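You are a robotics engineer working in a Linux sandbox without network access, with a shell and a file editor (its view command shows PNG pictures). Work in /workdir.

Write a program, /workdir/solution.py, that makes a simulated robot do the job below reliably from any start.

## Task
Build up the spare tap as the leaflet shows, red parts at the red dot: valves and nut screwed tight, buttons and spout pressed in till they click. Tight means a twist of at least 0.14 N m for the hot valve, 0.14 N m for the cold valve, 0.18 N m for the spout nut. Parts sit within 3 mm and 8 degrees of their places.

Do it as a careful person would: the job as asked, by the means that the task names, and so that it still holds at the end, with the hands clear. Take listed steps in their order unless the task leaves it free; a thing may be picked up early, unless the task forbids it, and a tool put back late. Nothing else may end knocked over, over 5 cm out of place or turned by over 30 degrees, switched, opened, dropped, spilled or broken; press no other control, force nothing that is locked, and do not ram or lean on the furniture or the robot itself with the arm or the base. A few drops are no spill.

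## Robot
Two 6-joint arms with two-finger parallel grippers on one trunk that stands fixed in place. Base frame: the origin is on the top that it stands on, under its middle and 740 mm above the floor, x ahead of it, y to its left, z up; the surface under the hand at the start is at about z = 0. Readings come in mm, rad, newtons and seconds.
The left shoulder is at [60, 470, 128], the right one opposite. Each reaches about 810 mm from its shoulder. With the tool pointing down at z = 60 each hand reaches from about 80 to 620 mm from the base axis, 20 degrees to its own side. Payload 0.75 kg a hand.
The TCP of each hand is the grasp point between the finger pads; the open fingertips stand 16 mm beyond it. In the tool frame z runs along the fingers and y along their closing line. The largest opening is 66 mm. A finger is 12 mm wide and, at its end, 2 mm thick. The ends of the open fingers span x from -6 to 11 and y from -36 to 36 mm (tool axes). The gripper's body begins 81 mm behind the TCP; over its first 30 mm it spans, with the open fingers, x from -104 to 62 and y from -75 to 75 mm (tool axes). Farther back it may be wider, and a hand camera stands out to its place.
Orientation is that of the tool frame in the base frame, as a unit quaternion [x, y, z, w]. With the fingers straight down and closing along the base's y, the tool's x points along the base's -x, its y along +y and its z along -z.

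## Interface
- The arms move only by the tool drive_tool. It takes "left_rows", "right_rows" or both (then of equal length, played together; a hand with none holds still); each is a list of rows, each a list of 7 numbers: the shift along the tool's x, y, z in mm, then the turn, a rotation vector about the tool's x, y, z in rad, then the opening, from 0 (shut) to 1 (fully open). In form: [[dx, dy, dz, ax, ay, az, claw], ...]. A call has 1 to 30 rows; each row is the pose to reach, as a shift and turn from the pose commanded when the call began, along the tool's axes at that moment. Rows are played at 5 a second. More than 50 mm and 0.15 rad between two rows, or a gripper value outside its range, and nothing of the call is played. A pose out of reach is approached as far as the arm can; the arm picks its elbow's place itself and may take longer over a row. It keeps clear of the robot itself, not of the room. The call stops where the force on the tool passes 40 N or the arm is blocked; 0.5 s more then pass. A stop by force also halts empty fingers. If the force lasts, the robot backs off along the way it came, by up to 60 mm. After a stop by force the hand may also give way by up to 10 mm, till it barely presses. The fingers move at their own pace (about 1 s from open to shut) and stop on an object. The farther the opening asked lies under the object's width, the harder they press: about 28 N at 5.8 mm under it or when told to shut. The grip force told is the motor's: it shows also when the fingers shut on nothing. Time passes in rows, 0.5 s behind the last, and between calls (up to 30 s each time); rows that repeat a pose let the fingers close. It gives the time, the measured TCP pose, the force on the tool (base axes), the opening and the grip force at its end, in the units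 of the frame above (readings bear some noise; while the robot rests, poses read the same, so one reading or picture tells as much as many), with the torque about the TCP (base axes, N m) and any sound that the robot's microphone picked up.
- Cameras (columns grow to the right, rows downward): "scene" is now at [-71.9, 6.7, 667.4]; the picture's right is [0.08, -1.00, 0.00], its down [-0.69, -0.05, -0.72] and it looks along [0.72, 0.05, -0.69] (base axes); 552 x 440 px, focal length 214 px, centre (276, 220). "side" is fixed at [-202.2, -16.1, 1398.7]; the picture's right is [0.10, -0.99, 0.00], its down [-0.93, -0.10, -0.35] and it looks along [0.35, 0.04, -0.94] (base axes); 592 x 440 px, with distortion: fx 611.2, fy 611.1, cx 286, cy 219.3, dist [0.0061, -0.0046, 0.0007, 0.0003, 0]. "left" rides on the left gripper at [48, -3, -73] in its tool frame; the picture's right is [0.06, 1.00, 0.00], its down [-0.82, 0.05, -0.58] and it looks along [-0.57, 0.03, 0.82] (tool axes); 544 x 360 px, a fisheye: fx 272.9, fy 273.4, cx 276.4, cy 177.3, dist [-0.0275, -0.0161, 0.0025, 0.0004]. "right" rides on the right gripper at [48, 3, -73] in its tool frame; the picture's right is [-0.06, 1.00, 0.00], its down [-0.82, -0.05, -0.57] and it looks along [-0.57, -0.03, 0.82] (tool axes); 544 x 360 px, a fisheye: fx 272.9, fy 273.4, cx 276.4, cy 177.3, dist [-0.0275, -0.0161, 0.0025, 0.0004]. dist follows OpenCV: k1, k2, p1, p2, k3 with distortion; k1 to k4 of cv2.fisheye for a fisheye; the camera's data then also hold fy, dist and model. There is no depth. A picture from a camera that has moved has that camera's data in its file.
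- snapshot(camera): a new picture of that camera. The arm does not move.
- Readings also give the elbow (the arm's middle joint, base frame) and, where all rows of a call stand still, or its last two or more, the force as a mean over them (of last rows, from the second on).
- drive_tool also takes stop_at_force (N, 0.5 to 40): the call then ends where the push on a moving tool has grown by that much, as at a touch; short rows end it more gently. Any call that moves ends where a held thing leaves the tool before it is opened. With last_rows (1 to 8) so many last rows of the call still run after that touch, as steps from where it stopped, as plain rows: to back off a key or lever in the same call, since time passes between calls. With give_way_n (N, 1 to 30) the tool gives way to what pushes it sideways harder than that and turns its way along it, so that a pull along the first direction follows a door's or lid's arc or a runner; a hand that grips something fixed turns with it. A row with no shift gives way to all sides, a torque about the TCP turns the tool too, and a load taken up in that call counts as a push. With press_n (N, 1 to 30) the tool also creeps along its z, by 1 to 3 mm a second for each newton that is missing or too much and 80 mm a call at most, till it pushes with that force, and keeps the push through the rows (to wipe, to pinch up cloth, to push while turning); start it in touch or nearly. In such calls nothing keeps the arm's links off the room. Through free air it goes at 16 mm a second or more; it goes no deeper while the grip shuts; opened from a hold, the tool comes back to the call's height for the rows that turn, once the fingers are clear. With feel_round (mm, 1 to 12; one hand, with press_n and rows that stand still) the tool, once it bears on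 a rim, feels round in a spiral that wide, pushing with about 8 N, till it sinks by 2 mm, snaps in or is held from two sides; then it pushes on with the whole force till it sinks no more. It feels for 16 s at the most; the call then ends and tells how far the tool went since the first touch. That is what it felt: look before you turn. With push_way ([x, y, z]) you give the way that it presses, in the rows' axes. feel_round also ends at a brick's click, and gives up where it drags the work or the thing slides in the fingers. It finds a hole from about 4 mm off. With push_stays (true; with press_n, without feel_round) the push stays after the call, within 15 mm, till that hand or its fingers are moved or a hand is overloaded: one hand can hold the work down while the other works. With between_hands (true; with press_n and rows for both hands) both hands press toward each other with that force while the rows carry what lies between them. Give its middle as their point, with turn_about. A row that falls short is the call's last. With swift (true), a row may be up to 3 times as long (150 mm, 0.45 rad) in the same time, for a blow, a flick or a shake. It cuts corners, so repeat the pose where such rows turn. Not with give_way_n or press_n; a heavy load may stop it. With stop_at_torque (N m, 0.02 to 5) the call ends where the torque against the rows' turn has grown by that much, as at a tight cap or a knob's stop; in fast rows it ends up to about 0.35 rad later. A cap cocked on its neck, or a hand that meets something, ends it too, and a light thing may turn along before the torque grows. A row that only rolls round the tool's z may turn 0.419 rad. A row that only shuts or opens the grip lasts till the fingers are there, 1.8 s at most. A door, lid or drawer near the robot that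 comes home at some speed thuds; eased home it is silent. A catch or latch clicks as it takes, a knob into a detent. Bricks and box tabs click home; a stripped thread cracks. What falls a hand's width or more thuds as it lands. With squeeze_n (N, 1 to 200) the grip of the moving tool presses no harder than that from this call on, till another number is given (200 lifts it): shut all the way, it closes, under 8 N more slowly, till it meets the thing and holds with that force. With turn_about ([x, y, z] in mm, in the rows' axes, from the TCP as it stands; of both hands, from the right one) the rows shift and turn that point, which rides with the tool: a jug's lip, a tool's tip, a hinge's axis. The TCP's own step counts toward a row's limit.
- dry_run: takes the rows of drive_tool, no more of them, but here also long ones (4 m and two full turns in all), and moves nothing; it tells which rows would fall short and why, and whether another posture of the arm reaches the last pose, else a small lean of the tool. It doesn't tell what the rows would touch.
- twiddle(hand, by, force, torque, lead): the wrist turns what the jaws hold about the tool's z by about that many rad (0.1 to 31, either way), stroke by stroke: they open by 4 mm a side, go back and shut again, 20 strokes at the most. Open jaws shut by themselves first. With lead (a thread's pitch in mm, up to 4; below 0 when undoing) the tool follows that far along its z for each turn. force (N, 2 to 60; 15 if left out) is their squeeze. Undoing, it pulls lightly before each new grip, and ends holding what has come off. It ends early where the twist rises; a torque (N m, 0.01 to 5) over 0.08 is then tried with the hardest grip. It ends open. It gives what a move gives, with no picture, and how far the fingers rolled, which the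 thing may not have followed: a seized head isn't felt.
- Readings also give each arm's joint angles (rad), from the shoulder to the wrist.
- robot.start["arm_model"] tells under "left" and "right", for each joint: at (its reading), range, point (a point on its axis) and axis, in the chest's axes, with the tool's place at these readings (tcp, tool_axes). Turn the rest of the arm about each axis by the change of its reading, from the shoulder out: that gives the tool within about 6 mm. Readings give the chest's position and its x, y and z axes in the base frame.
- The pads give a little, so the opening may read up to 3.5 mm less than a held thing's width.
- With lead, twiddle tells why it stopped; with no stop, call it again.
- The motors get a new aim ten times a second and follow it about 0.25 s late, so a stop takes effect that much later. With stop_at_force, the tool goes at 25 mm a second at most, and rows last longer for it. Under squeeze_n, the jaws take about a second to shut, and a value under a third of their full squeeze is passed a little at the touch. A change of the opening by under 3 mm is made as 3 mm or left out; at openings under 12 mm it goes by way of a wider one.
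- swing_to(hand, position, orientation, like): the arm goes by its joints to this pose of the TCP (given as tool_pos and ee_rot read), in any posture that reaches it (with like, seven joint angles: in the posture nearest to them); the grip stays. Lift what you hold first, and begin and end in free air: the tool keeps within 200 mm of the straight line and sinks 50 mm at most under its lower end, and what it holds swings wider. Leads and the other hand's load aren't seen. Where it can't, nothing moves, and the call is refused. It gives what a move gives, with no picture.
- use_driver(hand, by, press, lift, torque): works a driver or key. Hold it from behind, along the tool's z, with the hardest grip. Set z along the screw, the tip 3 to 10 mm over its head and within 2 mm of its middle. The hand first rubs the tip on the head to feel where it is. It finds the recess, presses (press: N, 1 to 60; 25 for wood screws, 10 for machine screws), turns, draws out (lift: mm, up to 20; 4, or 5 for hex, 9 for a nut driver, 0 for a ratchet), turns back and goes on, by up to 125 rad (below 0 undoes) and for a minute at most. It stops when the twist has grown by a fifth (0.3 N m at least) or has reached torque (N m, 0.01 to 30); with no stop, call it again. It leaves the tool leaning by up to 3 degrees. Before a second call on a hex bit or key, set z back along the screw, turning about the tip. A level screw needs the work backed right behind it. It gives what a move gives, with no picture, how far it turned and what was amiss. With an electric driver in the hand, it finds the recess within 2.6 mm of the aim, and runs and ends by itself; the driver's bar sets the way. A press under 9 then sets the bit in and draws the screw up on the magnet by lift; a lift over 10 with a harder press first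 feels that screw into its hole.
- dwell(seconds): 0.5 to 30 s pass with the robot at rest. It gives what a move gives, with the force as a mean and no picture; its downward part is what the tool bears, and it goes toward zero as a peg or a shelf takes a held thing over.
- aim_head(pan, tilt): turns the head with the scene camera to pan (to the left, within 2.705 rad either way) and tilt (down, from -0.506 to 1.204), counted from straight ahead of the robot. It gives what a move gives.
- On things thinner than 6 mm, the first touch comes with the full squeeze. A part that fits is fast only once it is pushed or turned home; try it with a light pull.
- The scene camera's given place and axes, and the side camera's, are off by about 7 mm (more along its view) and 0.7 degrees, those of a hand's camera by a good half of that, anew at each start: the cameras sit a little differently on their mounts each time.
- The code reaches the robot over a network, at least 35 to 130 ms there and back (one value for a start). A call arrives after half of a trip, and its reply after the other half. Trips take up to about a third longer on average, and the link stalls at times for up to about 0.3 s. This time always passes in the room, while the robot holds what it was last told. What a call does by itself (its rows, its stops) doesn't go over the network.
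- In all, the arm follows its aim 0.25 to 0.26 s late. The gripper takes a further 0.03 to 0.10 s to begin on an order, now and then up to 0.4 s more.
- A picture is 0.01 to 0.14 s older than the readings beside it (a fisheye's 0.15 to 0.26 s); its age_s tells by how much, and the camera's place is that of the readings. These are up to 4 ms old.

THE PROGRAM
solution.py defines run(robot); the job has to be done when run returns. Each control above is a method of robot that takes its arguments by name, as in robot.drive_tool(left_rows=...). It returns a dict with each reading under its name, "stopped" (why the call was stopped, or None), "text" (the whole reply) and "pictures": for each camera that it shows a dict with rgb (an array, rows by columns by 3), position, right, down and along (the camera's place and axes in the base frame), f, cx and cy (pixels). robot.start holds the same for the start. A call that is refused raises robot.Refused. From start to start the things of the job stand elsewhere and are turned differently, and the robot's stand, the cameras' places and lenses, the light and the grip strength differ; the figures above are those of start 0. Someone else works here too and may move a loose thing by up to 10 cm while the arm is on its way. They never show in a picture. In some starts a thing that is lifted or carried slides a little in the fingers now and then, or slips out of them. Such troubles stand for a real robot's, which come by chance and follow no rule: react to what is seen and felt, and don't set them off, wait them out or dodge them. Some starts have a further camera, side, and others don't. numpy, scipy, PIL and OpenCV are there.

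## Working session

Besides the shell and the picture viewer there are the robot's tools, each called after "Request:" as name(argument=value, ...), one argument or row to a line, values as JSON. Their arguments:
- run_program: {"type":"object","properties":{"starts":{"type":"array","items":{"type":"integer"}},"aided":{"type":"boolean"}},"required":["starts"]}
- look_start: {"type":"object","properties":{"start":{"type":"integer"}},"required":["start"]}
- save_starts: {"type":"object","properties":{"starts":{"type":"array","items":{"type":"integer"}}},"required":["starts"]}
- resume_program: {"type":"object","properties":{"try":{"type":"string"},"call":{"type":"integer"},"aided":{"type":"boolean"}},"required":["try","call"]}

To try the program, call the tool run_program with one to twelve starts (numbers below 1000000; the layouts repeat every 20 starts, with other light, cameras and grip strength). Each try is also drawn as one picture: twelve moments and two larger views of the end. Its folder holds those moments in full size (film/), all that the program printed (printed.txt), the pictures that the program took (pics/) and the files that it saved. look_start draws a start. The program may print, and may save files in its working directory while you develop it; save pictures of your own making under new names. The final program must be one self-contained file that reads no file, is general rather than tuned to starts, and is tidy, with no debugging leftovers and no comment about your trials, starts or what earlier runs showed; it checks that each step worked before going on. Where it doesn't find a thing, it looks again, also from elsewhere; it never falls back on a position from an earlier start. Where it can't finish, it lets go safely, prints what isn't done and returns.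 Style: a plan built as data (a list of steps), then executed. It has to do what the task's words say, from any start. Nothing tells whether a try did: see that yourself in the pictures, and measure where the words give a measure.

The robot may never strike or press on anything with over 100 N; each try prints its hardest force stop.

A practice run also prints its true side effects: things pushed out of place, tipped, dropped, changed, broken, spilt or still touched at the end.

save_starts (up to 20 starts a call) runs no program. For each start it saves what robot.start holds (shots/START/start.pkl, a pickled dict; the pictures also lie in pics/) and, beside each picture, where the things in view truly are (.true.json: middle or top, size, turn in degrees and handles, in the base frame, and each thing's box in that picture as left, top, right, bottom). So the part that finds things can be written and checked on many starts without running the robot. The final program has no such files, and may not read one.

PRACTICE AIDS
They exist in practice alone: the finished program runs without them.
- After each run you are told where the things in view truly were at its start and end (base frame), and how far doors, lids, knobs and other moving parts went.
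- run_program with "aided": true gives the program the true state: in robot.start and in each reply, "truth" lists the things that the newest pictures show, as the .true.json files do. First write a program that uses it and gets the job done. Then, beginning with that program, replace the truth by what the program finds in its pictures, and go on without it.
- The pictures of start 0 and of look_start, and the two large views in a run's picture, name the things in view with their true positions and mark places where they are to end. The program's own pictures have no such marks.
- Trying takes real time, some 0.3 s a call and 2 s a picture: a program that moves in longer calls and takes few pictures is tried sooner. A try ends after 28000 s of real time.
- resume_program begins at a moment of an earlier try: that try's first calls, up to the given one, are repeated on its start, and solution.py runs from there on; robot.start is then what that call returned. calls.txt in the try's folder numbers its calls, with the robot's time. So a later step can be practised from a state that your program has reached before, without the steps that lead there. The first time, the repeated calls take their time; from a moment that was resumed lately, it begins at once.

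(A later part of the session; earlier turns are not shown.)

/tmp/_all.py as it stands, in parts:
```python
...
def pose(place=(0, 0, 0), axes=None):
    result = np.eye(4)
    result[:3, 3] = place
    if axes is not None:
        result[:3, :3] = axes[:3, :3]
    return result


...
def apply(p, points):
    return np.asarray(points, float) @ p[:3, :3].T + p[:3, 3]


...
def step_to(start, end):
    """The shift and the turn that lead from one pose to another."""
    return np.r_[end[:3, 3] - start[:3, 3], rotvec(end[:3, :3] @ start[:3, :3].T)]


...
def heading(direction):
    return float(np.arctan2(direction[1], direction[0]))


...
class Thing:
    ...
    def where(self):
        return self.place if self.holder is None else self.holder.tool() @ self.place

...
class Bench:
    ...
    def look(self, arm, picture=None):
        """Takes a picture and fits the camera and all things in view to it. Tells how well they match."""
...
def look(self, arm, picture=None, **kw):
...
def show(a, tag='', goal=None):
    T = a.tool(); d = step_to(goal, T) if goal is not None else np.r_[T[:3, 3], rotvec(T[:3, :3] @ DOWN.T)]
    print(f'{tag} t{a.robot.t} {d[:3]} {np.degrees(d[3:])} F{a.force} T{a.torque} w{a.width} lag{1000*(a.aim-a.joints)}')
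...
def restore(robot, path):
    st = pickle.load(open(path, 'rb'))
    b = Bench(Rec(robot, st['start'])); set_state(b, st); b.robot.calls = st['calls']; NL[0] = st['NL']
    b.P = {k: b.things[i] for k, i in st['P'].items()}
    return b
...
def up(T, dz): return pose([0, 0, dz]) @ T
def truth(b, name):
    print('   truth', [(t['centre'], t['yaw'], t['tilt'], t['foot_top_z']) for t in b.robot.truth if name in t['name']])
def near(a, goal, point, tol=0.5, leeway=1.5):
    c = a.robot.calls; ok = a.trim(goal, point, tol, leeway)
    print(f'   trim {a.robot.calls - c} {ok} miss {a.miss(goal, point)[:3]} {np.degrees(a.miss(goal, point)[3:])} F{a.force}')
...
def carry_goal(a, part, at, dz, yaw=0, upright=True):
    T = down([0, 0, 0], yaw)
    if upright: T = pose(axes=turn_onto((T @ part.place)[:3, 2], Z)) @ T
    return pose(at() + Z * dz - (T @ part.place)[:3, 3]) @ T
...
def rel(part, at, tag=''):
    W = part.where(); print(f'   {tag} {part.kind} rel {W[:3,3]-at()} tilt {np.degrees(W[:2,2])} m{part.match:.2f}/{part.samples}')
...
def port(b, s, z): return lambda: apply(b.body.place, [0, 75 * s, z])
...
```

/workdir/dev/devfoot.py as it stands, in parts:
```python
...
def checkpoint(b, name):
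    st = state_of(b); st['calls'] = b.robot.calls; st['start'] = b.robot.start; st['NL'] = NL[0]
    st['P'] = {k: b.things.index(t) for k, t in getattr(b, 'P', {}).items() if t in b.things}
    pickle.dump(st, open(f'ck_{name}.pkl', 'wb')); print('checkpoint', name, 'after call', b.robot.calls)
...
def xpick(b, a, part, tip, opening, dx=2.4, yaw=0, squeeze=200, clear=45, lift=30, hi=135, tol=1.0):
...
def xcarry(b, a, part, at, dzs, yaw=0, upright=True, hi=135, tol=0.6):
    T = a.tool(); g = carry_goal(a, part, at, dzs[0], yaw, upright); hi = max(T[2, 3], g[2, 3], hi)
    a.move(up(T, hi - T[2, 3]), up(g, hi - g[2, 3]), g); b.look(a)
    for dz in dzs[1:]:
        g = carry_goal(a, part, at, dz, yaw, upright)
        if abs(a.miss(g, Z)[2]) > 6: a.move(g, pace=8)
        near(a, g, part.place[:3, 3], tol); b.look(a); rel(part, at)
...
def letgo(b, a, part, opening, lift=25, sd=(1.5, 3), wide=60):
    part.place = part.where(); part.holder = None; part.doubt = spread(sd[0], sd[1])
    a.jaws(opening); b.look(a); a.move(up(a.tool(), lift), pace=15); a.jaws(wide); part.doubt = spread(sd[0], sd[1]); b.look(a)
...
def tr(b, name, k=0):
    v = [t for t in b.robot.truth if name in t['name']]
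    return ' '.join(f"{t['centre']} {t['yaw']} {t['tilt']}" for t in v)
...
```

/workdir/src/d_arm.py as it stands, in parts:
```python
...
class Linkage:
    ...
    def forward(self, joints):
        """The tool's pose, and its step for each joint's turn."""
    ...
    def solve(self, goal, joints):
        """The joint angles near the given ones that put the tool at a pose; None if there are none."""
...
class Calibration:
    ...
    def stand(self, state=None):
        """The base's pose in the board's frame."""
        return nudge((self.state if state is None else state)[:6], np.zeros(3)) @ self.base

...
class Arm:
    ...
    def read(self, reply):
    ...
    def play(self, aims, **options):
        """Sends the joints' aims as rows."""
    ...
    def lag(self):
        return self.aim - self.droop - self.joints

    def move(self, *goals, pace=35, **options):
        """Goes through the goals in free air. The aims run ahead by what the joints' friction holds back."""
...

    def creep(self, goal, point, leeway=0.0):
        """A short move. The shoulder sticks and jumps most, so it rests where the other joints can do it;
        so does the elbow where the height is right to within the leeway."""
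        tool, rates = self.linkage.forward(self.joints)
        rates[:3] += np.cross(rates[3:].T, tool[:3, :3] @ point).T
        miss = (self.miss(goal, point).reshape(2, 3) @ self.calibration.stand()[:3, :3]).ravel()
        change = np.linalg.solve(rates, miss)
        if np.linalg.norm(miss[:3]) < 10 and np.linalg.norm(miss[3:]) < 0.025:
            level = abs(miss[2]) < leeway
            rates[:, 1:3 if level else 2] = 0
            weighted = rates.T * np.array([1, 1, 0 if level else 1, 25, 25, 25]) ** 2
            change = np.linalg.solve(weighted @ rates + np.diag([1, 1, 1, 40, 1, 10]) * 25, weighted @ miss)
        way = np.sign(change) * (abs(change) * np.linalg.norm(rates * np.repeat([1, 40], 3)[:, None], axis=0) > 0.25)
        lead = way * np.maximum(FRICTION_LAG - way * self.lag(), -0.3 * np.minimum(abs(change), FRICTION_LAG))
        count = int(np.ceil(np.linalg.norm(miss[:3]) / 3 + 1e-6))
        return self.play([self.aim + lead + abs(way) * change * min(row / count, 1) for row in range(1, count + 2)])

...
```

```bash
cd /workdir && cat src/e_bench.py dev/devfoot.py dev/x8.py dev/build.sh dev/p.sh
```

```text
# ---------------------------------------------------------------------------
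# The bench: where the things are, kept up to date from the hands' pictures
# ---------------------------------------------------------------------------

STANDING = spread([0.25, 0.25, 0.05], [0.05, 0.05, 0.1])
IN_HAND = spread([0.5, 0.2, 0.3], [0.7, 1.2, 0.5])


class Thing:
    """A thing's place is in the board's frame or, while an arm holds it, in that tool's frame."""

    def __init__(self, kind, place, doubt, colour=None):
        self.kind, self.colour, self.solids = kind, colour, SHAPES[kind]
        self.place, self.doubt = place, doubt
        self.holder = None
        self.match = self.samples = 0

    def where(self):
        return self.place if self.holder is None else self.holder.tool() @ self.place

    def put(self, place):
        self.place = place if self.holder is None else inverse(self.holder.tool()) @ place


class Bench:
    def __init__(self, robot):
        self.robot = robot
        self.calibration = Calibration(np.eye(4), spread([1, 1, 2], [0.2, 0.2, 0.2]))
        self.arms = {side: Arm(robot, side, self.calibration) for side in ("left", "right")}
        self.board = Thing("board", np.eye(4), spread(0.01, 0.001))
        self.body = Thing("body", pose([10, 0, 0]), spread([0.5, 0.5, 0.05], [0.05, 0.05, 0.3]))
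        self.things = [self.board, self.body]

    def snapshot(self, arm):
        picture = Picture(self.robot.snapshot(camera=arm.side)["pictures"][arm.side])
        picture.eye = arm.tool() @ arm.mount
        return picture

    def scenery(self, arm, picture, but=None):
        tool = picture.eye @ inverse(arm.mount)
        return [(finger_shape(arm.width), tool)] + [
            (thing.solids, tool @ thing.place if thing.holder is arm else thing.where())
            for thing in self.things if thing is not but]

    def outlines(self, arm, picture, things):
        scenery = self.scenery(arm, picture)
        found = {}
        for thing in things:
            own = 1 + self.things.index(thing)
            rows = visible_edges(picture, *scenery[own], scenery[:own] + scenery[own + 1:])
            if len(rows) >= 6:
                found[thing] = rows
        return found

    def look(self, arm, picture=None):
        """Takes a picture and fits the camera and all things in view to it. Tells how well they match."""
        picture = picture or self.snapshot(arm)
        expected = picture.eye = arm.tool() @ arm.mount
        camera_rates = self.calibration.camera_rates(arm)
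        camera_doubt = camera_rates @ self.calibration.doubt @ camera_rates.T
        things = [thing for thing in self.things if thing.holder in (None, arm)]
        for thing in things:
            thing.doubt = thing.doubt + (IN_HAND if thing.holder else STANDING if thing is not self.board else 0)
            thing.match = thing.samples = 0

        firm = [thing for thing in things if not thing.holder and np.trace(thing.doubt[:3, :3]) < 5]
        rows = np.concatenate([np.zeros((0, 3, 3)), *self.outlines(arm, picture, firm).values()])
        if len(rows) >= 30:
            eye = expected[:3, 3]
            picture.eye = inverse(nudge(search(picture, rows, eye, camera_doubt), eye)) @ expected

        def place_of(thing):
            return picture.eye @ inverse(arm.mount) @ thing.place if thing.holder else thing.place

        def shift(thing, step):
            moved = stepped(place_of(thing), step)
            thing.place = arm.mount @ inverse(picture.eye) @ moved if thing.holder else moved
            gone[thing] = gone[thing] + step

        gone = {thing: np.zeros(6) for thing in things}
        for thing, rows in self.outlines(arm, picture, [t for t in things if t not in firm]).items():
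            shift(thing, search(picture, rows, place_of(thing)[:3, 3], thing.doubt))
        for widths in ((3, 2, 1.3), (1.3, 0.9)):
            outlines = self.outlines(arm, picture, things)
            if not outlines:
                return 0
            edges = Edges(picture, np.concatenate(list(outlines.values())), 7)
            owner = np.repeat(np.arange(len(outlines)), [len(rows) for rows in outlines.values()])
            standing = np.array([thing.holder is None for thing in outlines])[owner]
            rates = np.hstack([-edges.rates(picture.eye[:3, 3]) * standing[:, None], np.zeros((len(owner), 6 * len(outlines)))])
            for i, thing in enumerate(outlines):
                own = pixel_rates(picture, edges.points[owner == i], place_of(thing)[:3, 3])
                rates[owner == i, 6 * i + 6:6 * i + 12] = (own * edges.across[owner == i, :, None]).sum(1)
            prior = block_diag(*[np.linalg.inv(doubt) for doubt in [camera_doubt] + [t.doubt for t in outlines]])
            back = np.concatenate([step_to(picture.eye, expected)] + [-gone[thing] for thing in outlines])
            step, known = settle(edges, rates, prior, back, widths)
            for i, thing in enumerate(outlines):
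                shift(thing, step[6 * i + 6:6 * i + 12])
            picture.eye = stepped(picture.eye, step[:6])

        match, remaining = edges.match(rates @ step), np.linalg.inv(known)
        for i, thing in enumerate(outlines):
            thing.doubt = remaining[6 * i + 6:6 * i + 12, 6 * i + 6:6 * i + 12]
            thing.match, thing.samples = match[owner == i].mean(), (owner == i).sum()
        self.calibration.learn(camera_rates, step_to(expected, picture.eye), remaining[:6, :6])
        return match[standing].mean() if standing.any() else 0


# ======================= development only =======================
import pickle, os, time, copy
np.set_printoptions(precision=2, suppress=True, linewidth=200)
class Rec:
    """robot proxy that logs all calls"""
    def __init__(s, robot, start=None):
        s._r = robot; s.start = start or robot.start; s.Refused = robot.Refused; s.calls = 0; s.log = []; s.truth = robot.start.get('truth'); s.t = 0; s.shot=None
    def __getattr__(s, name):
        f = getattr(s._r, name)
        def call(**kw):
            r = f(**kw); s.calls += 1
            s.log.append((name, kw, {k: v for k, v in r.items() if k not in ('pictures',)}))
            if 'truth' in r: s.truth = r['truth']
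            if 't' in r: s.t = r['t']
            if name == 'snapshot': s.shot = r['pictures'][kw['camera']]
            extra = [l for l in r.get('text', '').split('\n') if name != 'snapshot' and l and not l.startswith(('t:', 'left', 'right', 'chest', 'head pan', 'stops so far'))]
            if extra or r.get('stopped'): print(f'   [{s.calls} {name}] ' + ' | '.join(extra), [k for k in r if not k.startswith(('left','right','chest','head','t','stop','pictures'))] or '')
            return r
        return call
def state_of(b):
    return dict(things=[(t.kind, t.colour, t.place.copy(), t.doubt.copy(), t.holder and t.holder.side, float(t.match), int(t.samples)) for t in b.things],
                arms={k: dict(joints=a.joints.copy(), width=a.width, mount=a.mount.copy(), tool=a.tool(), aim=a.aim.copy(), droop=a.droop.copy(), opening=a.opening) for k, a in b.arms.items()},
                cal=(b.calibration.base.copy(), b.calibration.state.copy(), b.calibration.doubt.copy()))
_look = Bench.look
NL = [0]
def look(self, arm, picture=None, **kw):
    picture = picture or self.snapshot(arm)
    before = state_of(self); e0 = arm.tool(); t0 = time.process_time()
    m = _look(self, arm, picture, **kw)
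    d = step_to(e0, arm.tool())
    shot = dict(self.robot.shot); ok, shot['rgb'] = cv2.imencode('.png', picture.rgb)
    pickle.dump(dict(shot=shot, side=arm.side, before=before, after=state_of(self), eye=picture.eye, match=m, truth=self.robot.truth, call=self.robot.calls), open(f'L{NL[0]:03d}.pkl', 'wb'))
    held = [f'| {t.kind} in hand {t.place[:3,3]} tilt {np.degrees(t.place[:2,2])} m{t.match:.2f}/{t.samples}' for t in self.things if t.holder is arm]
    print(f'  look {NL[0]} {arm.side} call {self.robot.calls} match {m:.2f} corr {d[:3]} {np.degrees(d[3:])} tcp {arm.tool()[:3,3]} cpu {time.process_time()-t0:.1f}', *held)
    NL[0] += 1
    return m
Bench.look = look
KINDS = {'valve jumper': 'jumper', 'fibre washer': 'washer', 'valve shroud': 'shroud', 'cross head': 'head', 'spout seal': 'seal', 'hot valve': 'valve', 'index button': 'button', 'cold valve': 'valve', 'spout nut': 'nut'}
def cheat_survey(b):
    body = [t for t in b.robot.truth if t['name'] == 'mixer body'][0]
    b.calibration.base = pose([37 - body['centre'][0], -body['centre'][1], -24])
    D = spread([0.5, 0.5, 0.05], [0.05, 0.05, 1]); b.P = {}
    for s, side, col in ((1, 'left', 'red'), (-1, 'right', 'blue')):
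        for k, x, y, z in [('jumper', -90, 160, 0), ('washer', -90, 100, 10), ('shroud', 55, 165, 0), ('head', 25, 260, 0), ('valve', -15, 175, 1), ('button', -60, 245, 0)]:
            b.P[k, side] = Thing(k, pose([x, s * y, z], rot(Z * np.radians(-20 * s)) if k == 'head' else None), D, col if k in ('valve', 'button') else None)
    b.P['seal'] = Thing('seal', pose([-90, 35, 10]), D); b.P['nut'] = Thing('nut', pose([-90, -35, 0]), D)
    b.P['spout'] = Thing('spout', pose([112, -240, 1], rot([-0.05,0,0])@rot(-Z * np.pi / 2)), spread([1, 1, 1], [2, 2, 4]))
    b.things += list(b.P.values())
def down(p, yaw=0): return pose(p, rot(Z * np.radians(yaw)) @ DOWN)
def show(a, tag='', goal=None):
    T = a.tool(); d = step_to(goal, T) if goal is not None else np.r_[T[:3, 3], rotvec(T[:3, :3] @ DOWN.T)]
    print(f'{tag} t{a.robot.t} {d[:3]} {np.degrees(d[3:])} F{a.force} T{a.torque} w{a.width} lag{1000*(a.aim-a.joints)}')
def checkpoint(b, name):
    st = state_of(b); st['calls'] = b.robot.calls; st['start'] = b.robot.start; st['NL'] = NL[0]
    st['P'] = {k: b.things.index(t) for k, t in getattr(b, 'P', {}).items() if t in b.things}
    pickle.dump(st, open(f'ck_{name}.pkl', 'wb')); print('checkpoint', name, 'after call', b.robot.calls)
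def set_state(b, st):
    b.things = []
    for kind, colour, place, doubt, holder, m, n in st['things']:
        t = Thing(kind, place.copy(), doubt.copy(), colour); t.holder = holder and b.arms[holder]; t.match, t.samples = m, n; b.things.append(t)
    b.board, b.body = b.things[:2]
    for k, a in b.arms.items():
        for f in ('joints', 'width', 'mount', 'aim', 'opening', 'droop'): setattr(a, f, copy.deepcopy(st['arms'][k].get(f, np.zeros(6))))
    b.calibration.base, b.calibration.state, b.calibration.doubt = (x.copy() for x in st['cal'])
def restore(robot, path):
    st = pickle.load(open(path, 'rb'))
    b = Bench(Rec(robot, st['start'])); set_state(b, st); b.robot.calls = st['calls']; NL[0] = st['NL']
    b.P = {k: b.things[i] for k, i in st['P'].items()}
    return b
def run(robot):
    try: experiment(robot)
    finally:
        if RECS: pickle.dump(RECS[-1].log, open('log.pkl', 'wb'))
RECS = []
_ri = Rec.__init__
def _ri2(s, *a): _ri(s, *a); RECS.append(s)
Rec.__init__ = _ri2

def up(T, dz): return pose([0, 0, dz]) @ T
def truth(b, name):
    print('   truth', [(t['centre'], t['yaw'], t['tilt'], t['foot_top_z']) for t in b.robot.truth if name in t['name']])
def near(a, goal, point, tol=0.5, leeway=1.5):
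    c = a.robot.calls; ok = a.trim(goal, point, tol, leeway)
    print(f'   trim {a.robot.calls - c} {ok} miss {a.miss(goal, point)[:3]} {np.degrees(a.miss(goal, point)[3:])} F{a.force}')
def xpick(b, a, part, tip, opening, dx=2.4, yaw=0, squeeze=200, clear=45, lift=30, hi=135, tol=1.0):
    def goal(dz=0):
        return pose(part.place[:3, 3] + Z * (tip + 15.8 + dz), rot(Z * np.radians(yaw)) @ DOWN) @ pose([-dx, 0, 0])
    a.opening = opening; P = np.array([dx, 0, 15.8])
    T = a.tool(); hi = max(T[2, 3], hi)
    a.move(up(T, hi - T[2, 3]), up(goal(), hi - goal()[2, 3]), goal(clear)); b.look(a)
    a.move(goal(12), pace=20); b.look(a)
    a.move(goal(), pace=6); near(a, goal(), P, tol); b.look(a); show(a, 'at grip', goal())
    a.jaws(0, squeeze_n=squeeze); show(a, 'shut', goal()); print('   grip force', b.robot.log[-1][2][a.side + '_gripper_force'])
    part.place = inverse(a.tool()) @ part.place; part.holder = a; part.place[1, 3] = 0; part.doubt = spread([0.7, 0.3, 0.5], [1, 2, 1])
    b.look(a)
    a.move(up(a.tool(), lift), pace=10); b.look(a); show(a, 'lifted')
def carry_goal(a, part, at, dz, yaw=0, upright=True):
    T = down([0, 0, 0], yaw)
    if upright: T = pose(axes=turn_onto((T @ part.place)[:3, 2], Z)) @ T
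    return pose(at() + Z * dz - (T @ part.place)[:3, 3]) @ T
def xcarry(b, a, part, at, dzs, yaw=0, upright=True, hi=135, tol=0.6):
    T = a.tool(); g = carry_goal(a, part, at, dzs[0], yaw, upright); hi = max(T[2, 3], g[2, 3], hi)
    a.move(up(T, hi - T[2, 3]), up(g, hi - g[2, 3]), g); b.look(a)
    for dz in dzs[1:]:
        g = carry_goal(a, part, at, dz, yaw, upright)
        if abs(a.miss(g, Z)[2]) > 6: a.move(g, pace=8)
        near(a, g, part.place[:3, 3], tol); b.look(a); rel(part, at)
def rel(part, at, tag=''):
    W = part.where(); print(f'   {tag} {part.kind} rel {W[:3,3]-at()} tilt {np.degrees(W[:2,2])} m{part.match:.2f}/{part.samples}')
def letgo(b, a, part, opening, lift=25, sd=(1.5, 3), wide=60):
    part.place = part.where(); part.holder = None; part.doubt = spread(sd[0], sd[1])
    a.jaws(opening); b.look(a); a.move(up(a.tool(), lift), pace=15); a.jaws(wide); part.doubt = spread(sd[0], sd[1]); b.look(a)
def port(b, s, z): return lambda: apply(b.body.place, [0, 75 * s, z])
def lower(b, a, part, at, dzs, yaw=0):
    for dz in dzs:
        a.creep(carry_goal(a, part, at, dz, yaw), part.place[:3, 3]); show(a, f'lower {dz}'); b.look(a); rel(part, at)
def roll(a, angle, sink=0, rate=0.3, rest=1, **kw):
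    n = int(np.ceil(abs(angle)/rate))
    rows = [[0,0,sink*k/n,0,0,angle*k/n,a.opening/66] for k in range(1,n+1)]
    rows += rows[-1:]*rest
    r = a.read(a.robot.drive_tool(**{a.side+'_rows': rows}, **kw))
    a.aim = a.joints if r['stopped'] else a.linkage.solve(a.linkage.forward(a.aim)[0] @ pose([0,0,sink], rot(Z*angle)), a.joints)
    return r
def yaw_of(a): return np.degrees(heading(-a.tool()[:3,0]))
def tr(b, name, k=0):
    v = [t for t in b.robot.truth if name in t['name']]
    return ' '.join(f"{t['centre']} {t['yaw']} {t['tilt']}" for t in v)
def xscrew(b, a, part, at, tip, opening, pitch, lo, hi, tight, strokes=14, name='hot'):
    """part is held at first"""
    part.place = part.where(); part.holder = None
    def rep(tag): print(tag, f'tcp {a.tool()[:3,3]} yaw {yaw_of(a):.0f} lag {1000*a.lag()[5]:.1f} F {a.force} Tz {a.torque[2]} w {a.width}', tr(b, name))
    def look():
        part.doubt = spread([0.3,0.3,1.0],[0.5,0.5,25]); b.look(a); rel(part, at)
    yaw = yaw_of(a)
    for k in range(strokes):
        if k:
            a.jaws(opening); roll(a, -np.radians(hi-yaw), rate=0.41); look(); yaw = hi
            g = pose(np.r_[part.place[:2,3], part.place[2,3]+tip+15.8], turn_onto(a.tool()[:3,2], -Z) @ a.tool()[:3,:3])
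            near(a, g, 15.8*Z, 0.8, 1.0); a.jaws(0); rep('shut')
        ang = np.radians(yaw-lo); q = a.joints[5]
        r = roll(a, ang, ang/6.283*pitch, rate=0.25, stop_at_torque=0.12); yaw += np.degrees(a.joints[5]-q); rep('fwd')
        if r['stopped'] or a.torque[2] > 0.13:
            for i in range(12):
                roll(a, 0.06); yaw -= np.degrees(0.06); rep('  tight')
                if a.torque[2] > tight: break
            if a.torque[2] > 0.15: break
    look()
def local(self, point):
    tool, rates = self.linkage.forward(self.joints)
    rates[:3] += np.cross(rates[3:].T, tool[:3, :3] @ point).T
    S = self.calibration.stand()[:3, :3]
    return np.vstack([S @ rates[:3], S @ rates[3:]])
def frozen(rates, miss):
    rates = rates.copy(); rates[:, 1] = 0
    weighted = rates.T * np.array([1, 1, 1, 25, 25, 25]) ** 2
    return np.linalg.solve(weighted @ rates + np.diag([1, 1, 1, 40, 1, 10]) * 25, weighted @ miss)
def experiment(robot):
    b = Bench(Rec(robot)); cheat_survey(b)
    L, R = b.arms['left'], b.arms['right']
    for a in (L, R): b.look(a)
    L.move(down([-130, 300, 220]))
    a = R; rng = np.random.default_rng(1); P = np.array([2.4, 0, 15.8]); out = {}
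    a.move(down([-30, -75, 150]))
    for trial in range(3):
        for pi, (p, w) in enumerate((([10, -75, 58], 32), ([10, 0, 64], 25))):
            for v in 'ABCDE':
                a.opening = w
                g = down(np.array(p) + Z * 15.8 + rng.normal(size=3) * [0.5, 0.3, 0]) @ pose([-2.4, 0, 0])
                a.move(up(a.tool(), 30), up(g, 35) @ pose([15, 0, 0]), up(g, 30), up(g, 8), pace=15)
                if v == 'A': b.look(a)
                J = local(a, P); ms = []
                if v in 'BE':
                    base = a.aim + frozen(J, a.miss(up(g, -3), P)); lift = frozen(J, np.r_[0, 0, 1, 0, 0, 0])
                else:
                    base = a.aim + np.linalg.solve(J, a.miss(up(g, -3), P)); lift = np.linalg.solve(J, np.r_[0, 0, 1, 0, 0, 0])
                hs = {'A': [8, 14, 14, 9, 5, 2, 0], 'B': [6, 11, 11, 7, 4, 2, 0], 'C': [15, 30, 30, 20, 12, 6, 3, 0], 'D': [8, 14, 14, 10, 8, 7, 6, 5, 4, 3, 2, 1, 0], 'E': [6, 11, 11, 8, 7, 6, 5, 4, 3, 2, 1, 0]}[v]
                for k in range(8):
                    a.play([base + lift * h for h in hs + [0]]); m = a.miss(g, P); ms.append(np.r_[m, a.force])
                    fix = np.r_[m[:2], 0 if m[2] > -0.7 else m[2] - 1, m[3:] * 0]
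                    base = base + (1 if k == 0 else 0.6) * (frozen(J, fix) if v in 'BE' else np.linalg.solve(J, fix))
                out.setdefault((pi, v), []).append(ms)
                a.aim = a.aim
    a.move(up(a.tool(), 40))
    pickle.dump(out, open('trim.pkl', 'wb'))
#!/bin/bash
# usage: dev/build.sh dev/exp.py  -> solution.py with the development footer
cd /workdir
cat src/[a-y]_*.py dev/devfoot.py $1 > solution.py
python3 -m py_compile solution.py
#!/bin/bash
# print the output of the newest (or given) run, compactly
d=$(ls -d /workdir/runs/${1:-}* | tail -1); echo $d
sed 's/  */ /g; s/\[ /[/g; s/ \]/]/g' $d/printed.txt | cut -c1-${W:-330}
```

View /workdir/start0/pics/000_side.png

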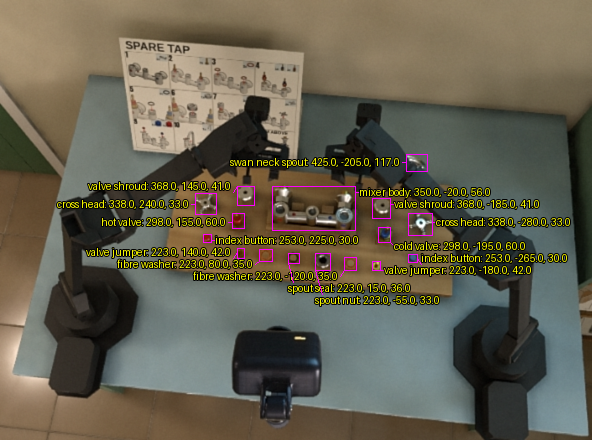

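View /workdir/start0/pics/000_scene.png

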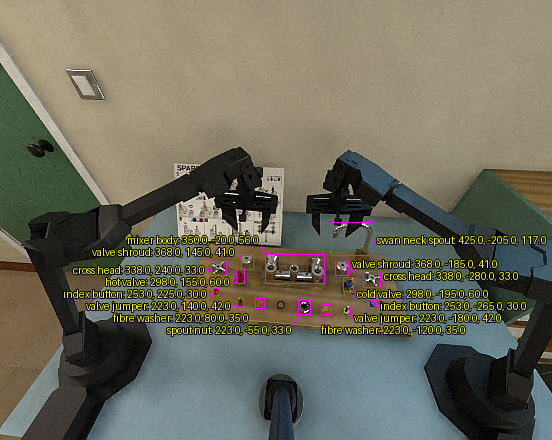

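```bash
cd /workdir && ls v runs runs/026*/ shots/0 shots/0/pics | head -120; cat dev/vl.py dev/lib.py dev/x9.py; cat shots/0/pics/*left.true.json | head -c 3000
```

```text
runs:
002_start11
003_start0
004_start0
005_start0
006_start0
007_start0
008_start0
009_start0
010_start0
011_start0
012_start0
013_start0
014_start0
015_start0
016_start0
017_start0
018_start0
019_start0
020_start0
021_start0
022_start0
023_start0
024_start0
025_start0
026_start0

runs/026_start0/:
L000.pkl
L001.pkl
L002.pkl
L003.pkl
L004.pkl
L005.pkl
L006.pkl
L007.pkl
calls.txt
film
film.png
log.pkl
pics
printed.txt
solution.py
trim.pkl

shots/0:
pics
start.pkl

shots/0/pics:
000_left.json
000_left.png
000_left.true.json
000_right.json
000_right.png
000_right.true.json
000_scene.json
000_scene.png
000_scene.true.json
000_side.json
000_side.png
000_side.true.json

v:
a.png
b.png
"""view looks: vl.py run idx... [-c cols] [-s scale] [--crop x0 y0 x1 y1] [-n no overlay]"""
import argparse
from lib import *
p=argparse.ArgumentParser(); p.add_argument('run'); p.add_argument('idx',nargs='*'); p.add_argument('-c',type=int,default=3); p.add_argument('-s',type=float,default=1.0)
p.add_argument('--crop',nargs=4,type=int); p.add_argument('-n',action='store_true'); p.add_argument('-b',action='store_true'); p.add_argument('-z',action='store_true'); A=p.parse_args()
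d=glob.glob(f'/workdir/runs/{int(A.run):03d}_*')[0]; idx=[]
for s in A.idx: idx+=list(range(int(s.split('-')[0]),int(s.split('-')[-1])+1))
if A.z: A.crop=A.crop or (180,20,370,210); A.s=A.s if A.s!=1 else 2
ims=[]
for i in idx:
    b,a,c=loadlook(f'{d}/L{i:03d}.pkl','before' if A.b else 'after')
    ims.append(draw(c,[],S=A.s,crop=A.crop) if A.n else overlay(b,a,c,S=A.s,crop=A.crop))
sheet(ims,A.c)
import glob,pickle,sys,os,time
_src=''.join(open(f).read() for f in sorted(glob.glob('/workdir/src/[a-y]_*.py')))+open('/workdir/dev/devfoot.py').read()
open('/tmp/_all.py','w').write(_src)
exec(compile(_src,'/tmp/_all.py','exec'))
Bench.look=_look
class Fake:
    Refused=Exception
    def __init__(s,n=0): s.start=pickle.load(open(f'/workdir/shots/{n}/start.pkl','rb'))
_B=[]
def loadlook(f,when='after'):
    r=pickle.load(open(f,'rb')); shot=dict(r['shot']); shot['rgb']=cv2.imdecode(shot['rgb'],1); c=Picture(shot)
    if not _B: _B.append(Bench(Fake()))
    b=copy.copy(_B[0]); b.calibration=copy.copy(b.calibration); b.arms={k:copy.copy(a) for k,a in b.arms.items()}
    for a in b.arms.values(): a.calibration=b.calibration
    set_state(b,r[when]); a=b.arms[r['side']]; c.eye=r['eye'] if when=='after' else a.tool()@a.mount; c.name=f.split('/')[-1][:-4]+' '+r['side']; c.rec=r
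    return b,a,c
def loadsnap(f):
    r=pickle.load(open(f,'rb')); h=list(r['pictures'])[0]; c=Picture(r['pictures'][h]); c.truth=r.get('truth'); c.state=r.get('state'); c.hand=h; c.name=f.split('/')[-1][:-4]
    c.told=c.eye.copy()
    return c
def toolpose(st,h): return pose(st[h+'_tool_pos'],Rotation.from_quat(st[h+'_ee_rot']).as_matrix())
def draw(c,rowsets,S=2,crop=None,flip=True,label=None,gamma=0.8):
    rgb=(255*(c.rgb/255.)**gamma).astype(np.uint8)
    im=cv2.resize(rgb,None,fx=S,fy=S,interpolation=cv2.INTER_CUBIC)
    cols=[(0,255,0),(255,0,255),(0,255,255),(255,255,0)]
    for k,rows in enumerate(rowsets):
        P=rows[:,0] if rows.ndim==3 else rows
        for u in (c.pixels(P)+0.5)*S-0.5:
            if abs(u).max()<5000: cv2.circle(im,tuple(np.round(u*8).astype(int)),7 if S>2 else 4,cols[k%4],-1,cv2.LINE_AA,3)
    if crop: im=im[int(crop[1]*S):int(crop[3]*S),int(crop[0]*S):int(crop[2]*S)]
    im=np.ascontiguousarray(im[::-1,::-1] if flip else im)
    cv2.putText(im,label or getattr(c,'name',''),(3,14),0,0.45,(255,255,0),1,cv2.LINE_AA)
    return im
def overlay(b,a,c,**kw):
    o=b.outlines(a,c,[t for t in b.things if t.holder in(None,a)]); e=[np.zeros((0,3,3))]
    return draw(c,[np.concatenate(e+[r for t,r in o.items() if not t.holder]),np.concatenate(e+[r for t,r in o.items() if t.holder])],**kw)
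def sheet(ims,cols,out='/workdir/v/a.png'):
    h=max(i.shape[0] for i in ims); w=max(i.shape[1] for i in ims)
    W=np.zeros((h*((len(ims)+cols-1)//cols),w*cols,3),np.uint8)
    for k,i in enumerate(ims): W[k//cols*h:k//cols*h+i.shape[0],k%cols*w:k%cols*w+i.shape[1]]=i
    cv2.imwrite(out,W[...,::-1])
def screw_fine(b, a, part, at):
    part.place = part.where(); part.holder = None; done = 0; nut = lambda: [t for t in b.robot.truth if 'nut' in t['name']][0]['yaw']
    hi = 150; lo = -10
    for k in range(14):
        if k:
            a.jaws(46); roll(a, -np.radians(hi-yaw_of(a)), rate=0.41); part.doubt = spread([0.3,0.3,1.0],[0.5,0.5,25]); b.look(a); rel(part, at)
            g = pose(np.r_[part.place[:2,3], part.place[2,3]+5+15.8], turn_onto(a.tool()[:3,2], -Z) @ a.tool()[:3,:3]) @ pose([-0.7,0,0])
            near(a, g, 15.8*Z, 0.8, 1.5); a.jaws(0)
        ang = np.radians(yaw_of(a)-lo)
        fast = np.clip(np.radians(1390)-done, 0, ang)
        if fast > 0: roll(a, fast, fast/6.283*1.5, rate=0.25); done += fast; print('fwd', np.degrees(done), nut(), a.torque[2])
        p0 = a.tool()[:2,3]
        for i in range(int((ang-fast)/0.04)):
            roll(a, 0.04, 0.01, rest=0); done += 0.04; print(f'{nut():.0f}:{a.torque[2]}', end=' ')
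            if np.linalg.norm(a.tool()[:2,3]-p0) > 3.5: print('walked', a.width); return
        print()
def experiment(robot):
    if 'shots' not in str(robot.start.get('text')) and robot.start['t'] > 1:
        b = restore(robot, sorted(__import__('glob').glob('/workdir/runs/*/ck_r0.pkl'))[0]); a = b.arms['right']; at = port(b, 0, 64)
    else:
        b = Bench(Rec(robot)); cheat_survey(b)
        L, R = b.arms['left'], b.arms['right']
        for a in (L, R): b.look(a)
        L.move(down([-130, 300, 220])); a = R; at = port(b, 0, 64)
        checkpoint(b, 'r0')
        part = b.P['seal']
        xpick(b, a, part, -0.3, 40, squeeze=5, hi=140); truth(b, 'seal')
        xcarry(b, a, part, at, [30, 3.5, 3.5], tol=0.5, hi=115); truth(b, 'seal')
        letgo(b, a, part, 32); rel(part, at); truth(b, 'seal')
        b.things.remove(part)
    part = b.P['nut']
    xpick(b, a, part, 5, 52, dx=0.7, hi=115, yaw=30); truth(b, 'nut')
    xcarry(b, a, part, at, [30, 7], tol=0.6, hi=120, yaw=30)
    lower(b, a, part, at, [-1, -7], yaw=30); truth(b, 'nut')
    checkpoint(b, 'n2')
    screw_fine(b, a, part, at); truth(b, 'nut'); truth(b, 'seal')
    a.jaws(46); a.move(up(a.tool(), 40)); b.look(a); rel(part, at)
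    checkpoint(b, 'n4')
{"time_s": 0.0, "things": [{"name": "valve jumper", "centre": [223.0, 140.0, 42.0], "size": [18.0, 18.0, 35.0], "yaw": -90.0, "tilt": 0, "foot_top_z": [24.0, 59.0], "box": [290, -57, 310, -40]}, {"name": "fibre washer", "centre": [223.0, 80.0, 35.0], "size": [29.0, 29.0, 2.0], "yaw": -90.0, "tilt": 0, "foot_top_z": [34.0, 37.0], "box": [221, -62, 255, -35]}, {"name": "valve shroud", "centre": [368.0, 145.0, 41.0], "size": [38.0, 38.0, 34.0], "yaw": -90.0, "tilt": 0, "foot_top_z": [24.0, 58.0], "box": [284, 60, 322, 102]}, {"name": "cross head", "centre": [338.0, 240.0, 33.0], "size": [59.0, 59.0, 18.0], "yaw": -110.0, "tilt": 0, "foot_top_z": [24.0, 42.0], "box": [361, 32, 410, 86]}, {"name": "valve jumper", "centre": [223.0, -180.0, 42.0], "size": [18.0, 18.0, 35.0], "yaw": -90.0, "tilt": 0, "foot_top_z": [24.0, 59.0], "box": [29, -7, 63, 26]}, {"name": "fibre washer", "centre": [223.0, -120.0, 35.0], "size": [29.0, 29.0, 2.0], "yaw": -90.0, "tilt": 0, "foot_top_z": [34.0, 37.0], "box": [62, -26, 95, 10]}, {"name": "valve shroud", "centre": [368.0, -185.0, 41.0], "size": [38.0, 38.0, 34.0], "yaw": -90.0, "tilt": 0, "foot_top_z": [24.0, 58.0], "box": [43, 84, 78, 124]}, {"name": "cross head", "centre": [338.0, -280.0, 33.0], "size": [59.0, 59.0, 18.0], "yaw": -70.0, "tilt": 0, "foot_top_z": [24.0, 42.0], "box": [9, 71, 40, 117]}, {"name": "spout seal", "centre": [223.0, 15.0, 36.0], "size": [25.0, 25.0, 4.0], "yaw": -90.0, "tilt": 0, "foot_top_z": [34.0, 38.0], "box": [160, -53, 191, -27]}, {"name": "hot valve", "centre": [298.0, 155.0, 60.0], "size": [29.0, 29.0, 70.0], "yaw": -90.0, "tilt": 0, "foot_top_z": [25.0, 95.0], "box": [299, 3, 330, 32]}, {"name": "index button", "centre": [253.0, 225.0, 30.0], "size": [18.0, 18.0, 12.0], "yaw": -90.0,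 "tilt": 0, "foot_top_z": [24.0, 36.0], "box": [367, -24, 390, -4]}, {"name": "cold valve", "centre": [298.0, -195.0, 60.0], "size": [29.0, 29.0, 70.0], "yaw": -90.0, "tilt": 0, "foot_top_z": [25.0, 95.0], "box": [17, 45, 58, 83]}, {"name": "index button", "centre": [253.0, -265.0, 30.0], "size": [18.0, 18.0, 12.0], "yaw": -90.0, "tilt": 0, "foot_top_z": [24.0, 36.0], "box": [12, 32, 30, 55]}, {"name": "spout nut", "centre": [223.0, -55.0, 33.0], "size": [36.0, 36.0, 18.0], "yaw": -90.0, "tilt": 0, "foot_top_z": [24.0, 42.0], "box": [95, -48, 147, 0]}, {"name": "swan neck spout", "centre": [425.0, -205.0, 117.0], "size": [21.0, 132.0, 190.0], "yaw": 180.0, "tilt": 3, "foot_top_z": [18.0, 215.0], "box": [11, 143, 39, 172]}, {"name": "mixer body", "centre": [350.0, -20.0, 56.0], "size": [197.0, 91.0, 64.0], "yaw": -90.0, "tilt": 0, "foot_top_z": [24.0, 88.0], "box": [58, 22, 243, 127]}]}
```

```bash
cd /workdir && python3 - <<'EOF'
import re
s=open('src/d_arm.py').read()
s=s.replace('''    def creep(self, goal, point, leeway=0.0):
        """A short move. The shoulder sticks and jumps most, so it rests where the other joints can do it;
        so does the elbow where the height is right to within the leeway."""
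        tool, rates = self.linkage.forward(self.joints)
        rates[:3] += np.cross(rates[3:].T, tool[:3, :3] @ point).T
        miss = (self.miss(goal, point).reshape(2, 3) @ self.calibration.stand()[:3, :3]).ravel()
''','''    def rates(self, point):
        """The step that a point of the tool's frame makes for each joint's turn."""
        tool, rates = self.linkage.forward(self.joints)
        rates[:3] += np.cross(rates[3:].T, tool[:3, :3] @ point).T
        return block_diag(*[self.calibration.stand()[:3, :3]] * 2) @ rates

    def peck(self, step, point, rise=14):
        """Lifts the tool and sets it down again with its aim moved by a step. The joints trail alike each time."""
        ways = np.linalg.inv(self.rates(point))
        base = self.aim + ways @ step
        return self.play([base + ways[:, 2] * rise * share for share in (0.6, 1, 1, 0.65, 0.35, 0.15, 0, 0)])

    def creep(self, goal, point, leeway=0.0):
        """A short move. The shoulder sticks and jumps most, so it rests where the other joints can do it;
        so does the elbow where the height is right to within the leeway."""
        rates, miss = self.rates(point), self.miss(goal, point)
''')
open('src/d_arm.py','w').write(s)
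EOF
cat > dev/x10.py <<'EOF'
def told(a):
    T = a.linkage.forward(a.joints)[0]; return T
def swing(a, T):
    r = a.read(a.robot.swing_to(hand=a.side, position=T[:3,3].tolist(), orientation=Rotation.from_matrix(T[:3,:3]).as_quat().tolist()))
    a.aim = a.linkage.solve(T, a.joints); return r
def experiment(robot):
    b = restore(robot, '/workdir/runs/025_start0/ck_n2.pkl'); a = b.arms['right']; at = port(b, 0, 64); part = b.P['nut']
    b.look(a); rel(part, at); show(a, 'start'); truth(b, 'nut')
    rng = np.random.default_rng(0)
    for k in range(4):
        t0 = b.robot.t
        r = a.play([a.aim] * 2, press_n=8, feel_round=4); show(a, f'felt {b.robot.t-t0:.1f}s'); b.look(a); rel(part, at); truth(b, 'nut')
        a.move(up(a.tool(), 25), pace=8); show(a, 'up'); 
        T = told(a); t0 = b.robot.t; swing(a, T); print('swing', b.robot.t - t0, step_to(T, told(a))[:3], 1000 * a.lag()); a.droop *= 0
        b.look(a)
        ang = rng.uniform(0, 6.28); off = 2.5 * np.array([np.cos(ang), np.sin(ang), 0])
        g = carry_goal(a, part, lambda: at() + off, 4, 30); a.move(g, pace=6); near(a, g, part.place[:3, 3], 0.7); rel(part, at, 'off')
    a.move(up(a.tool(), 25), pace=8)
EOF
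dev/build.sh dev/x10.py
```

```text
(no output)
```

Request:
resume_program(
  try="runs/025_start0",
  call=64,
  aided=true,
)

```text
start 0: the program ran to its end; ended at 167 s after 48 calls; force stops 0; side effects: mx nut is still touched; picture: runs/027_start0/film.png
truly, at the start (base frame, mm): valve jumper middle [223.0, 140.0, 42.0], turned -90.0 degrees; fibre washer middle [223.0, 80.0, 35.0], turned -90.0 degrees; valve shroud middle [368.0, 145.0, 41.0], turned -90.0 degrees; cross head middle [338.0, 240.0, 33.0], turned -110.0 degrees; valve jumper middle [223.0, -180.0, 42.0], turned -90.0 degrees; fibre washer middle [223.0, -120.0, 35.0], turned -90.0 degrees; valve shroud middle [368.0, -185.0, 41.0], turned -90.0 degrees; cross head middle [338.0, -280.0, 33.0], turned -70.0 degrees; spout seal middle [223.0, 15.0, 36.0], turned -90.0 degrees; hot valve middle [298.0, 155.0, 60.0], turned -90.0 degrees; index button middle [253.0, 225.0, 30.0], turned -90.0 degrees; cold valve middle [298.0, -195.0, 60.0], turned -90.0 degrees; index button middle [253.0, -265.0, 30.0], turned -90.0 degrees; spout nut middle [223.0, -55.0, 33.0], turned -90.0 degrees; swan neck spout middle [425.0, -205.0, 117.0], turned 180.0 degrees; mixer body middle [350.0, -20.0, 56.0], turned -90.0 degrees
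truly, at the end (base frame, mm): valve jumper middle [223.0, 141.0, 42.0], turned -90.0 degrees; fibre washer middle [223.0, 81.0, 35.0], turned -90.0 degrees; valve shroud middle [368.0, 146.0, 41.0], turned -90.0 degrees; cross head middle [338.0, 241.0, 33.0], turned -110.0 degrees; valve jumper middle [223.0, -179.0, 42.0], turned -90.0 degrees; fibre washer middle [223.0, -119.0, 35.0], turned -90.0 degrees; valve shroud middle [368.0, -184.0, 41.0], turned -90.0 degrees; cross head middle [338.0, -279.0, 33.0], turned -70.0 degrees; spout seal middle [333.0, 10.0, 56.0], turned 116.0 degrees; hot valve middle [298.0, 156.0, 60.0], turned -90.0 degrees; index button middle [253.0, 226.0, 30.0], turned -90.0 degrees; cold valve middle [298.0, -194.0, 60.0], turned -90.0 degrees; index button middle [253.0, -264.0, 30.0], turned -90.0 degrees; spout nut middle [325.0, -21.0, 117.0], turned -92.0 degrees; swan neck spout middle [425.0, -204.0, 117.0], turned -180.0 degrees; mixer body middle [350.0, -20.0, 56.0], turned -90.0 degrees
0.49 corr [0.29 0.25 1.4 ] [ 0.11 -0.02  0.01] tcp [ 18.27  13.52 103.28] cpu 0.2 | nut in hand [ 1.79  0.17 17.8 ] tilt [-2.43 -0.78] m0.48/274
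   trim 4 True miss [-0.59  0.34  0.68] [0.19 0.08 0.28] F[-1.2 -4.1 -0.7]
   off nut rel [0.28 2.14 3.32] tilt [-0.08  0.19] m0.48/274
   [86 drive_tool] the right tool went since the first touch: [0.9, -1.1, -0.1] 
felt 17.6s t134.7 [12.83  4.68 82.47] [ 0.26 -3.05 29.44] F[-3.6 -5.7  6.5] T[-0.09 -0.01  0.02] w34.3 lag[ -1.45  13.16   1.94  -1.8  -31.76  -0.03]
  look 26 right call 87 match 0.50 corr [-0.24 -0.31 -0.96] [-0.02 -0.05 -0.01] tcp [12.58  4.37 81.51] cpu 0.2 | nut in hand [ 1.98  0.19 17.62] tilt [-3.04 -0.72] m0.52/270
    nut rel [ 1.39  3.95 -0.11] tilt [ 0.1  -0.13] m0.52/270
   truth [([325.0, -16.0, 96.0], -93.0, 1, [87.0, 106.0])]
up t136.6 [ 10.85   0.95 106.09] [-1.03 -1.84 30.05] F[-2.9 -2.9 -1.7] T[ 0.08 -0.01 -0.01] w34.3 lag[ -1.14 -12.37   8.77  -1.63  -9.31   9.18]
swing 0.8000000000000114 [ 0.1  0.1 -3.5] [-0.18 -8.42  3.33 -0.34 -3.04 -0.2 ]
  look 27 right call 90 match 0.51 corr [0.25 0.17 1.06] [ 0.04  0.02 -0.01] tcp [ 11.21   1.17 103.65] cpu 0.2 | nut in hand [ 2.06  0.16 17.49] tilt [-3.44 -0.65] m0.49/268
   trim 5 True miss [-0.54  0.08 -0.37] [ 0.47 -0.26  0.02] F[ 1.1  2.7 -0.2]
   off nut rel [2.96 0.56 4.37] tilt [0.26 0.47] m0.49/268
   [97 drive_tool] the right tool went since the first touch: [-2.2, -0.6, -6.3] | stopped in row 2 (right hand): it sank and bears again, or is held from two sides; the commanded pose is now the measured one 
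felt 5.7s t150.1 [11.45  0.21 76.25] [ 0.34 -3.01 30.12] F[0.4 0.8 2.4] T[0.07 0.1  0.  ] w34.3 lag[0. 0. 0. 0. 0. 0.]
  look 28 right call 98 match 0.51 corr [-0.23  0.01 -0.82] [-0.02 -0.01  0.05] tcp [11.22  0.22 75.42] cpu 0.2 | nut in hand [ 2.16  0.15 17.34] tilt [-3.26 -0.68] m0.52/268
    nut rel [-0.07 -0.24 -5.89] tilt [ 0.37 -0.03] m0.52/268
   truth [([324.0, -20.0, 90.0], -92.0, 0, [81.0, 100.0])]
up t151.9 [ 9.56 -1.32 93.47] [-0.2  -2.34 30.32] F[ 0.7  0.9 -2.4] T[ 0.1  -0.01 -0.04] w34.7 lag[ -0.96 -14.5  -17.95  -1.55   8.04  -0.02]
swing 0.9000000000000057 [-0.1 -0.  -3.1] [-0.18 -6.59  3.73  0.49 -5.21 -0.16]
  look 29 right call 101 match 0.51 corr [ 0.32 -0.03  0.74] [0.03 0.02 0.02] tcp [ 9.79 -1.39 91.12] cpu 0.2 | nut in hand [ 2.31  0.21 17.2 ] tilt [-2.24 -1.  ] m0.46/276
   trim 9 True miss [ 0.17  0.06 -0.17] [ 0.44 -0.22  0.29] F[-1.1 -1.4 -0.8]
   off nut rel [2.31 0.2  4.17] tilt [0.22 0.44] m0.46/276
```

```bash
cd /workdir && W=260 dev/p.sh | grep -v "^ look" | head -24
```

```text
/workdir/runs/027_start0
 nut rel [-0.06 2.7 0.2] tilt [0.04 -1.22] m0.50/273
start t0 [11.81 3.08 82.72] [0.47 -1.2 30.55] F[0.3 -0.5 0.2] T[0.01 0.01 0.02] w34.7 lag[-5.83 15.39 15.69 0.49 -2.69 1.37]
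 truth [([324.0, -17.0, 97.0], -90.0, 0, [88.0, 106.0])]
 [66 drive_tool] the right tool went since the first touch: [1.7, 2.9, -0.3] 
felt 82.5s t82.5 [13.42 6.05 82.31] [-0.12 -0.71 28.66] F[-3.2 -5.3 6.2] T[-0.14 -0.06 0.] w34.7 lag[-0.69 12.66 2.21 -1.53 -30.14 -0.02]
 nut rel [1.31 5.22 -0.07] tilt [0.53 -0.38] m0.50/273
 truth [([326.0, -14.0, 96.0], -92.0, 1, [87.0, 106.0])]
up t84.4 [11.62 1.3 103.07] [-1.51 0.63 29.01] F[-1.8 -2.6 -1.5] T[0. -0.07 0.] w34.7 lag[0.61 -10.15 -3.12 -0.57 -10.1 6.42]
swing 0.7999999999999972 [-0.3 -0.2 -3.9] [0.3 -4.86 -2.89 -2.32 0.51 0.47]
 trim 4 True miss [0.6 0.28 0.67] [-0. -0. -0.34] F[-2.4 -2.4 -0.7]
 off nut rel [-2.23 -2.17 3.33] tilt [0. -0.] m0.48/272
 [76 drive_tool] the right tool went since the first touch: [3.8, 4.4, -0.6] 
felt 17.6s t108.4 [15.34 7.29 82.3] [0.86 -3.08 29.93] F[2.5 8.8 10.4] T[-0.14 -0.09 0.01] w34.7 lag[-11.87 22.72 24.06 -13.63 47.39 0.04]
 nut rel [4.12 7.53 -0.29] tilt [-0.43 -1.38] m0.51/273
 truth [([327.0, -12.0, 97.0], -92.0, 0, [88.0, 106.0])]
up t110.3 [18.37 13.12 105.77] [2.76 -4.3 29.54] F[-0.5 0.5 -1.8] T[0.06 -0.07 -0.01] w34.7 lag[0.61 2.39 -19.44 -9.03 10.5 -4.43]
swing 0.7999999999999972 [-0.4 0.2 -3.9] [-0.93 -5.8 -0.04 0.34 1.33 -1.07]
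 trim 4 True miss [-0.59 0.34 0.68] [0.19 0.08 0.28] F[-1.2 -4.1 -0.7]
 off nut rel [0.28 2.14 3.32] tilt [-0.08 0.19] m0.48/274
 [86 drive_tool] the right tool went since the first touch: [0.9, -1.1, -0.1] 
felt 17.6s t134.7 [12.83 4.68 82.47] [0.26 -3.05 29.44] F[-3.6 -5.7 6.5] T[-0.09 -0.01 0.02] w34.3 lag[-1.45 13.16 1.94 -1.8 -31.76 -0.03]
 nut rel [1.39 3.95 -0.11] tilt [0.1 -0.13] m0.52/270
 truth [([325.0, -16.0, 96.0], -93.0, 1, [87.0, 106.0])]
```

```bash
cd /workdir && cat >> dev/devfoot.py <<'EOF'
def swing(a, T=None):
    T = a.linkage.forward(a.joints)[0] if T is None else T
    r = a.read(a.robot.swing_to(hand=a.side, position=T[:3,3].tolist(), orientation=Rotation.from_matrix(T[:3,:3]).as_quat().tolist()))
    a.aim = a.linkage.solve(T, a.joints); a.droop = a.droop * 0; return r
def xland(b, a, part, at, yaw, depth=4, tries=6, name=None):
    """part hovers above at()"""
    z = None
    for k in range(tries):
        P = part.place[:3, 3]; m = a.miss(carry_goal(a, part, at, -depth, yaw), P)
        if k: m[2] = 0 if m[2] > -depth - 1 else m[2] + depth; m[:2] *= 0.7; m[3:] *= 0.3
        a.peck(m, P); b.look(a); rel(part, at, f'peck F{a.force}')
        if name: print('   ', tr(b, name))
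        if part.where()[2, 3] - at()[2] < -depth / 2: return True
def xdown(b, a, part, at, yaw, dz, name=None):
    P = part.place[:3, 3]; m = a.miss(carry_goal(a, part, at, dz, yaw), P); m[3:] = 0
    d = np.linalg.solve(a.rates(P), m); n = int(np.ceil(abs(m[2]) / 3))
    a.play([a.aim + d * min(i / n, 1) for i in range(1, n + 2)]); b.look(a); rel(part, at, f'down {dz} F{a.force}')
    if name: print('   ', tr(b, name))
EOF
sed -i 's/^    print(f.  look {NL\[0\]}/    if VERB[0]: print(f'"'"'  look {NL[0]}/; s/^NL = \[0\]/NL = [0]; VERB = [1]/' dev/devfoot.py
cat > dev/x11.py <<'EOF'
def experiment(robot):
    b = restore(robot, '/workdir/runs/016_start0/ck_v4.pkl'); a = b.arms['left']; at = port(b, 1, 58); VERB[0] = 0
    a.mount = pose([-1.1, 0, 0]) @ a.mount
    a.calibration.doubt[a.slots[9:], a.slots[9:]] += 1e-6
    b.look(a); b.look(a); v = b.P['valve', 'left']; rel(v, at); print(tr(b, 'hot'))
    part = b.P['shroud', 'left']
    xpick(b, a, part, 18, 54, hi=150, yaw=0); print(tr(b, 'shroud'), part.place[:3,3])
    tip = lambda: apply(v.place, [0, 0, 69])
    xcarry(b, a, part, tip, [12], hi=165)
    under = lambda: tip() - 32 * Z
    a.move(carry_goal(a, part, under, 6), pace=10); b.look(a); rel(part, under)
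    xland(b, a, part, under, 0, 5, name='shroud')
    for dz in (12, 4, -3): xdown(b, a, part, at, 0, dz, 'shroud')
    letgo(b, a, part, 48, lift=50); rel(part, at); print(tr(b, 'shroud'))
    checkpoint(b, 's')
    part = b.P['head', 'left']
    xpick(b, a, part, 4, 40, dx=3.2, hi=150, yaw=25); print(tr(b, 'head'), part.place[:3,3], np.degrees(heading(part.place[:3, 0])))
    xcarry(b, a, part, tip, [20], yaw=45, hi=160)
    a.move(carry_goal(a, part, tip, 6, 45), pace=10); b.look(a); rel(part, tip)
    xland(b, a, part, tip, 45, 5, name='head')
    checkpoint(b, 'h0')
    for dz in (-10, -17, -23, -28): xdown(b, a, part, tip, 45, dz, 'head')
    letgo(b, a, part, 36, lift=30); rel(part, tip); print(tr(b, 'head'))
    checkpoint(b, 'h')
EOF
dev/build.sh dev/x11.py; grep -n "VERB" dev/devfoot.py | cut -c1-80
```

```text
27:NL = [0]; VERB = [1]
36:    if VERB[0]: print(f'  look {NL[0]} {arm.side} call {self.robot.calls} mat
```

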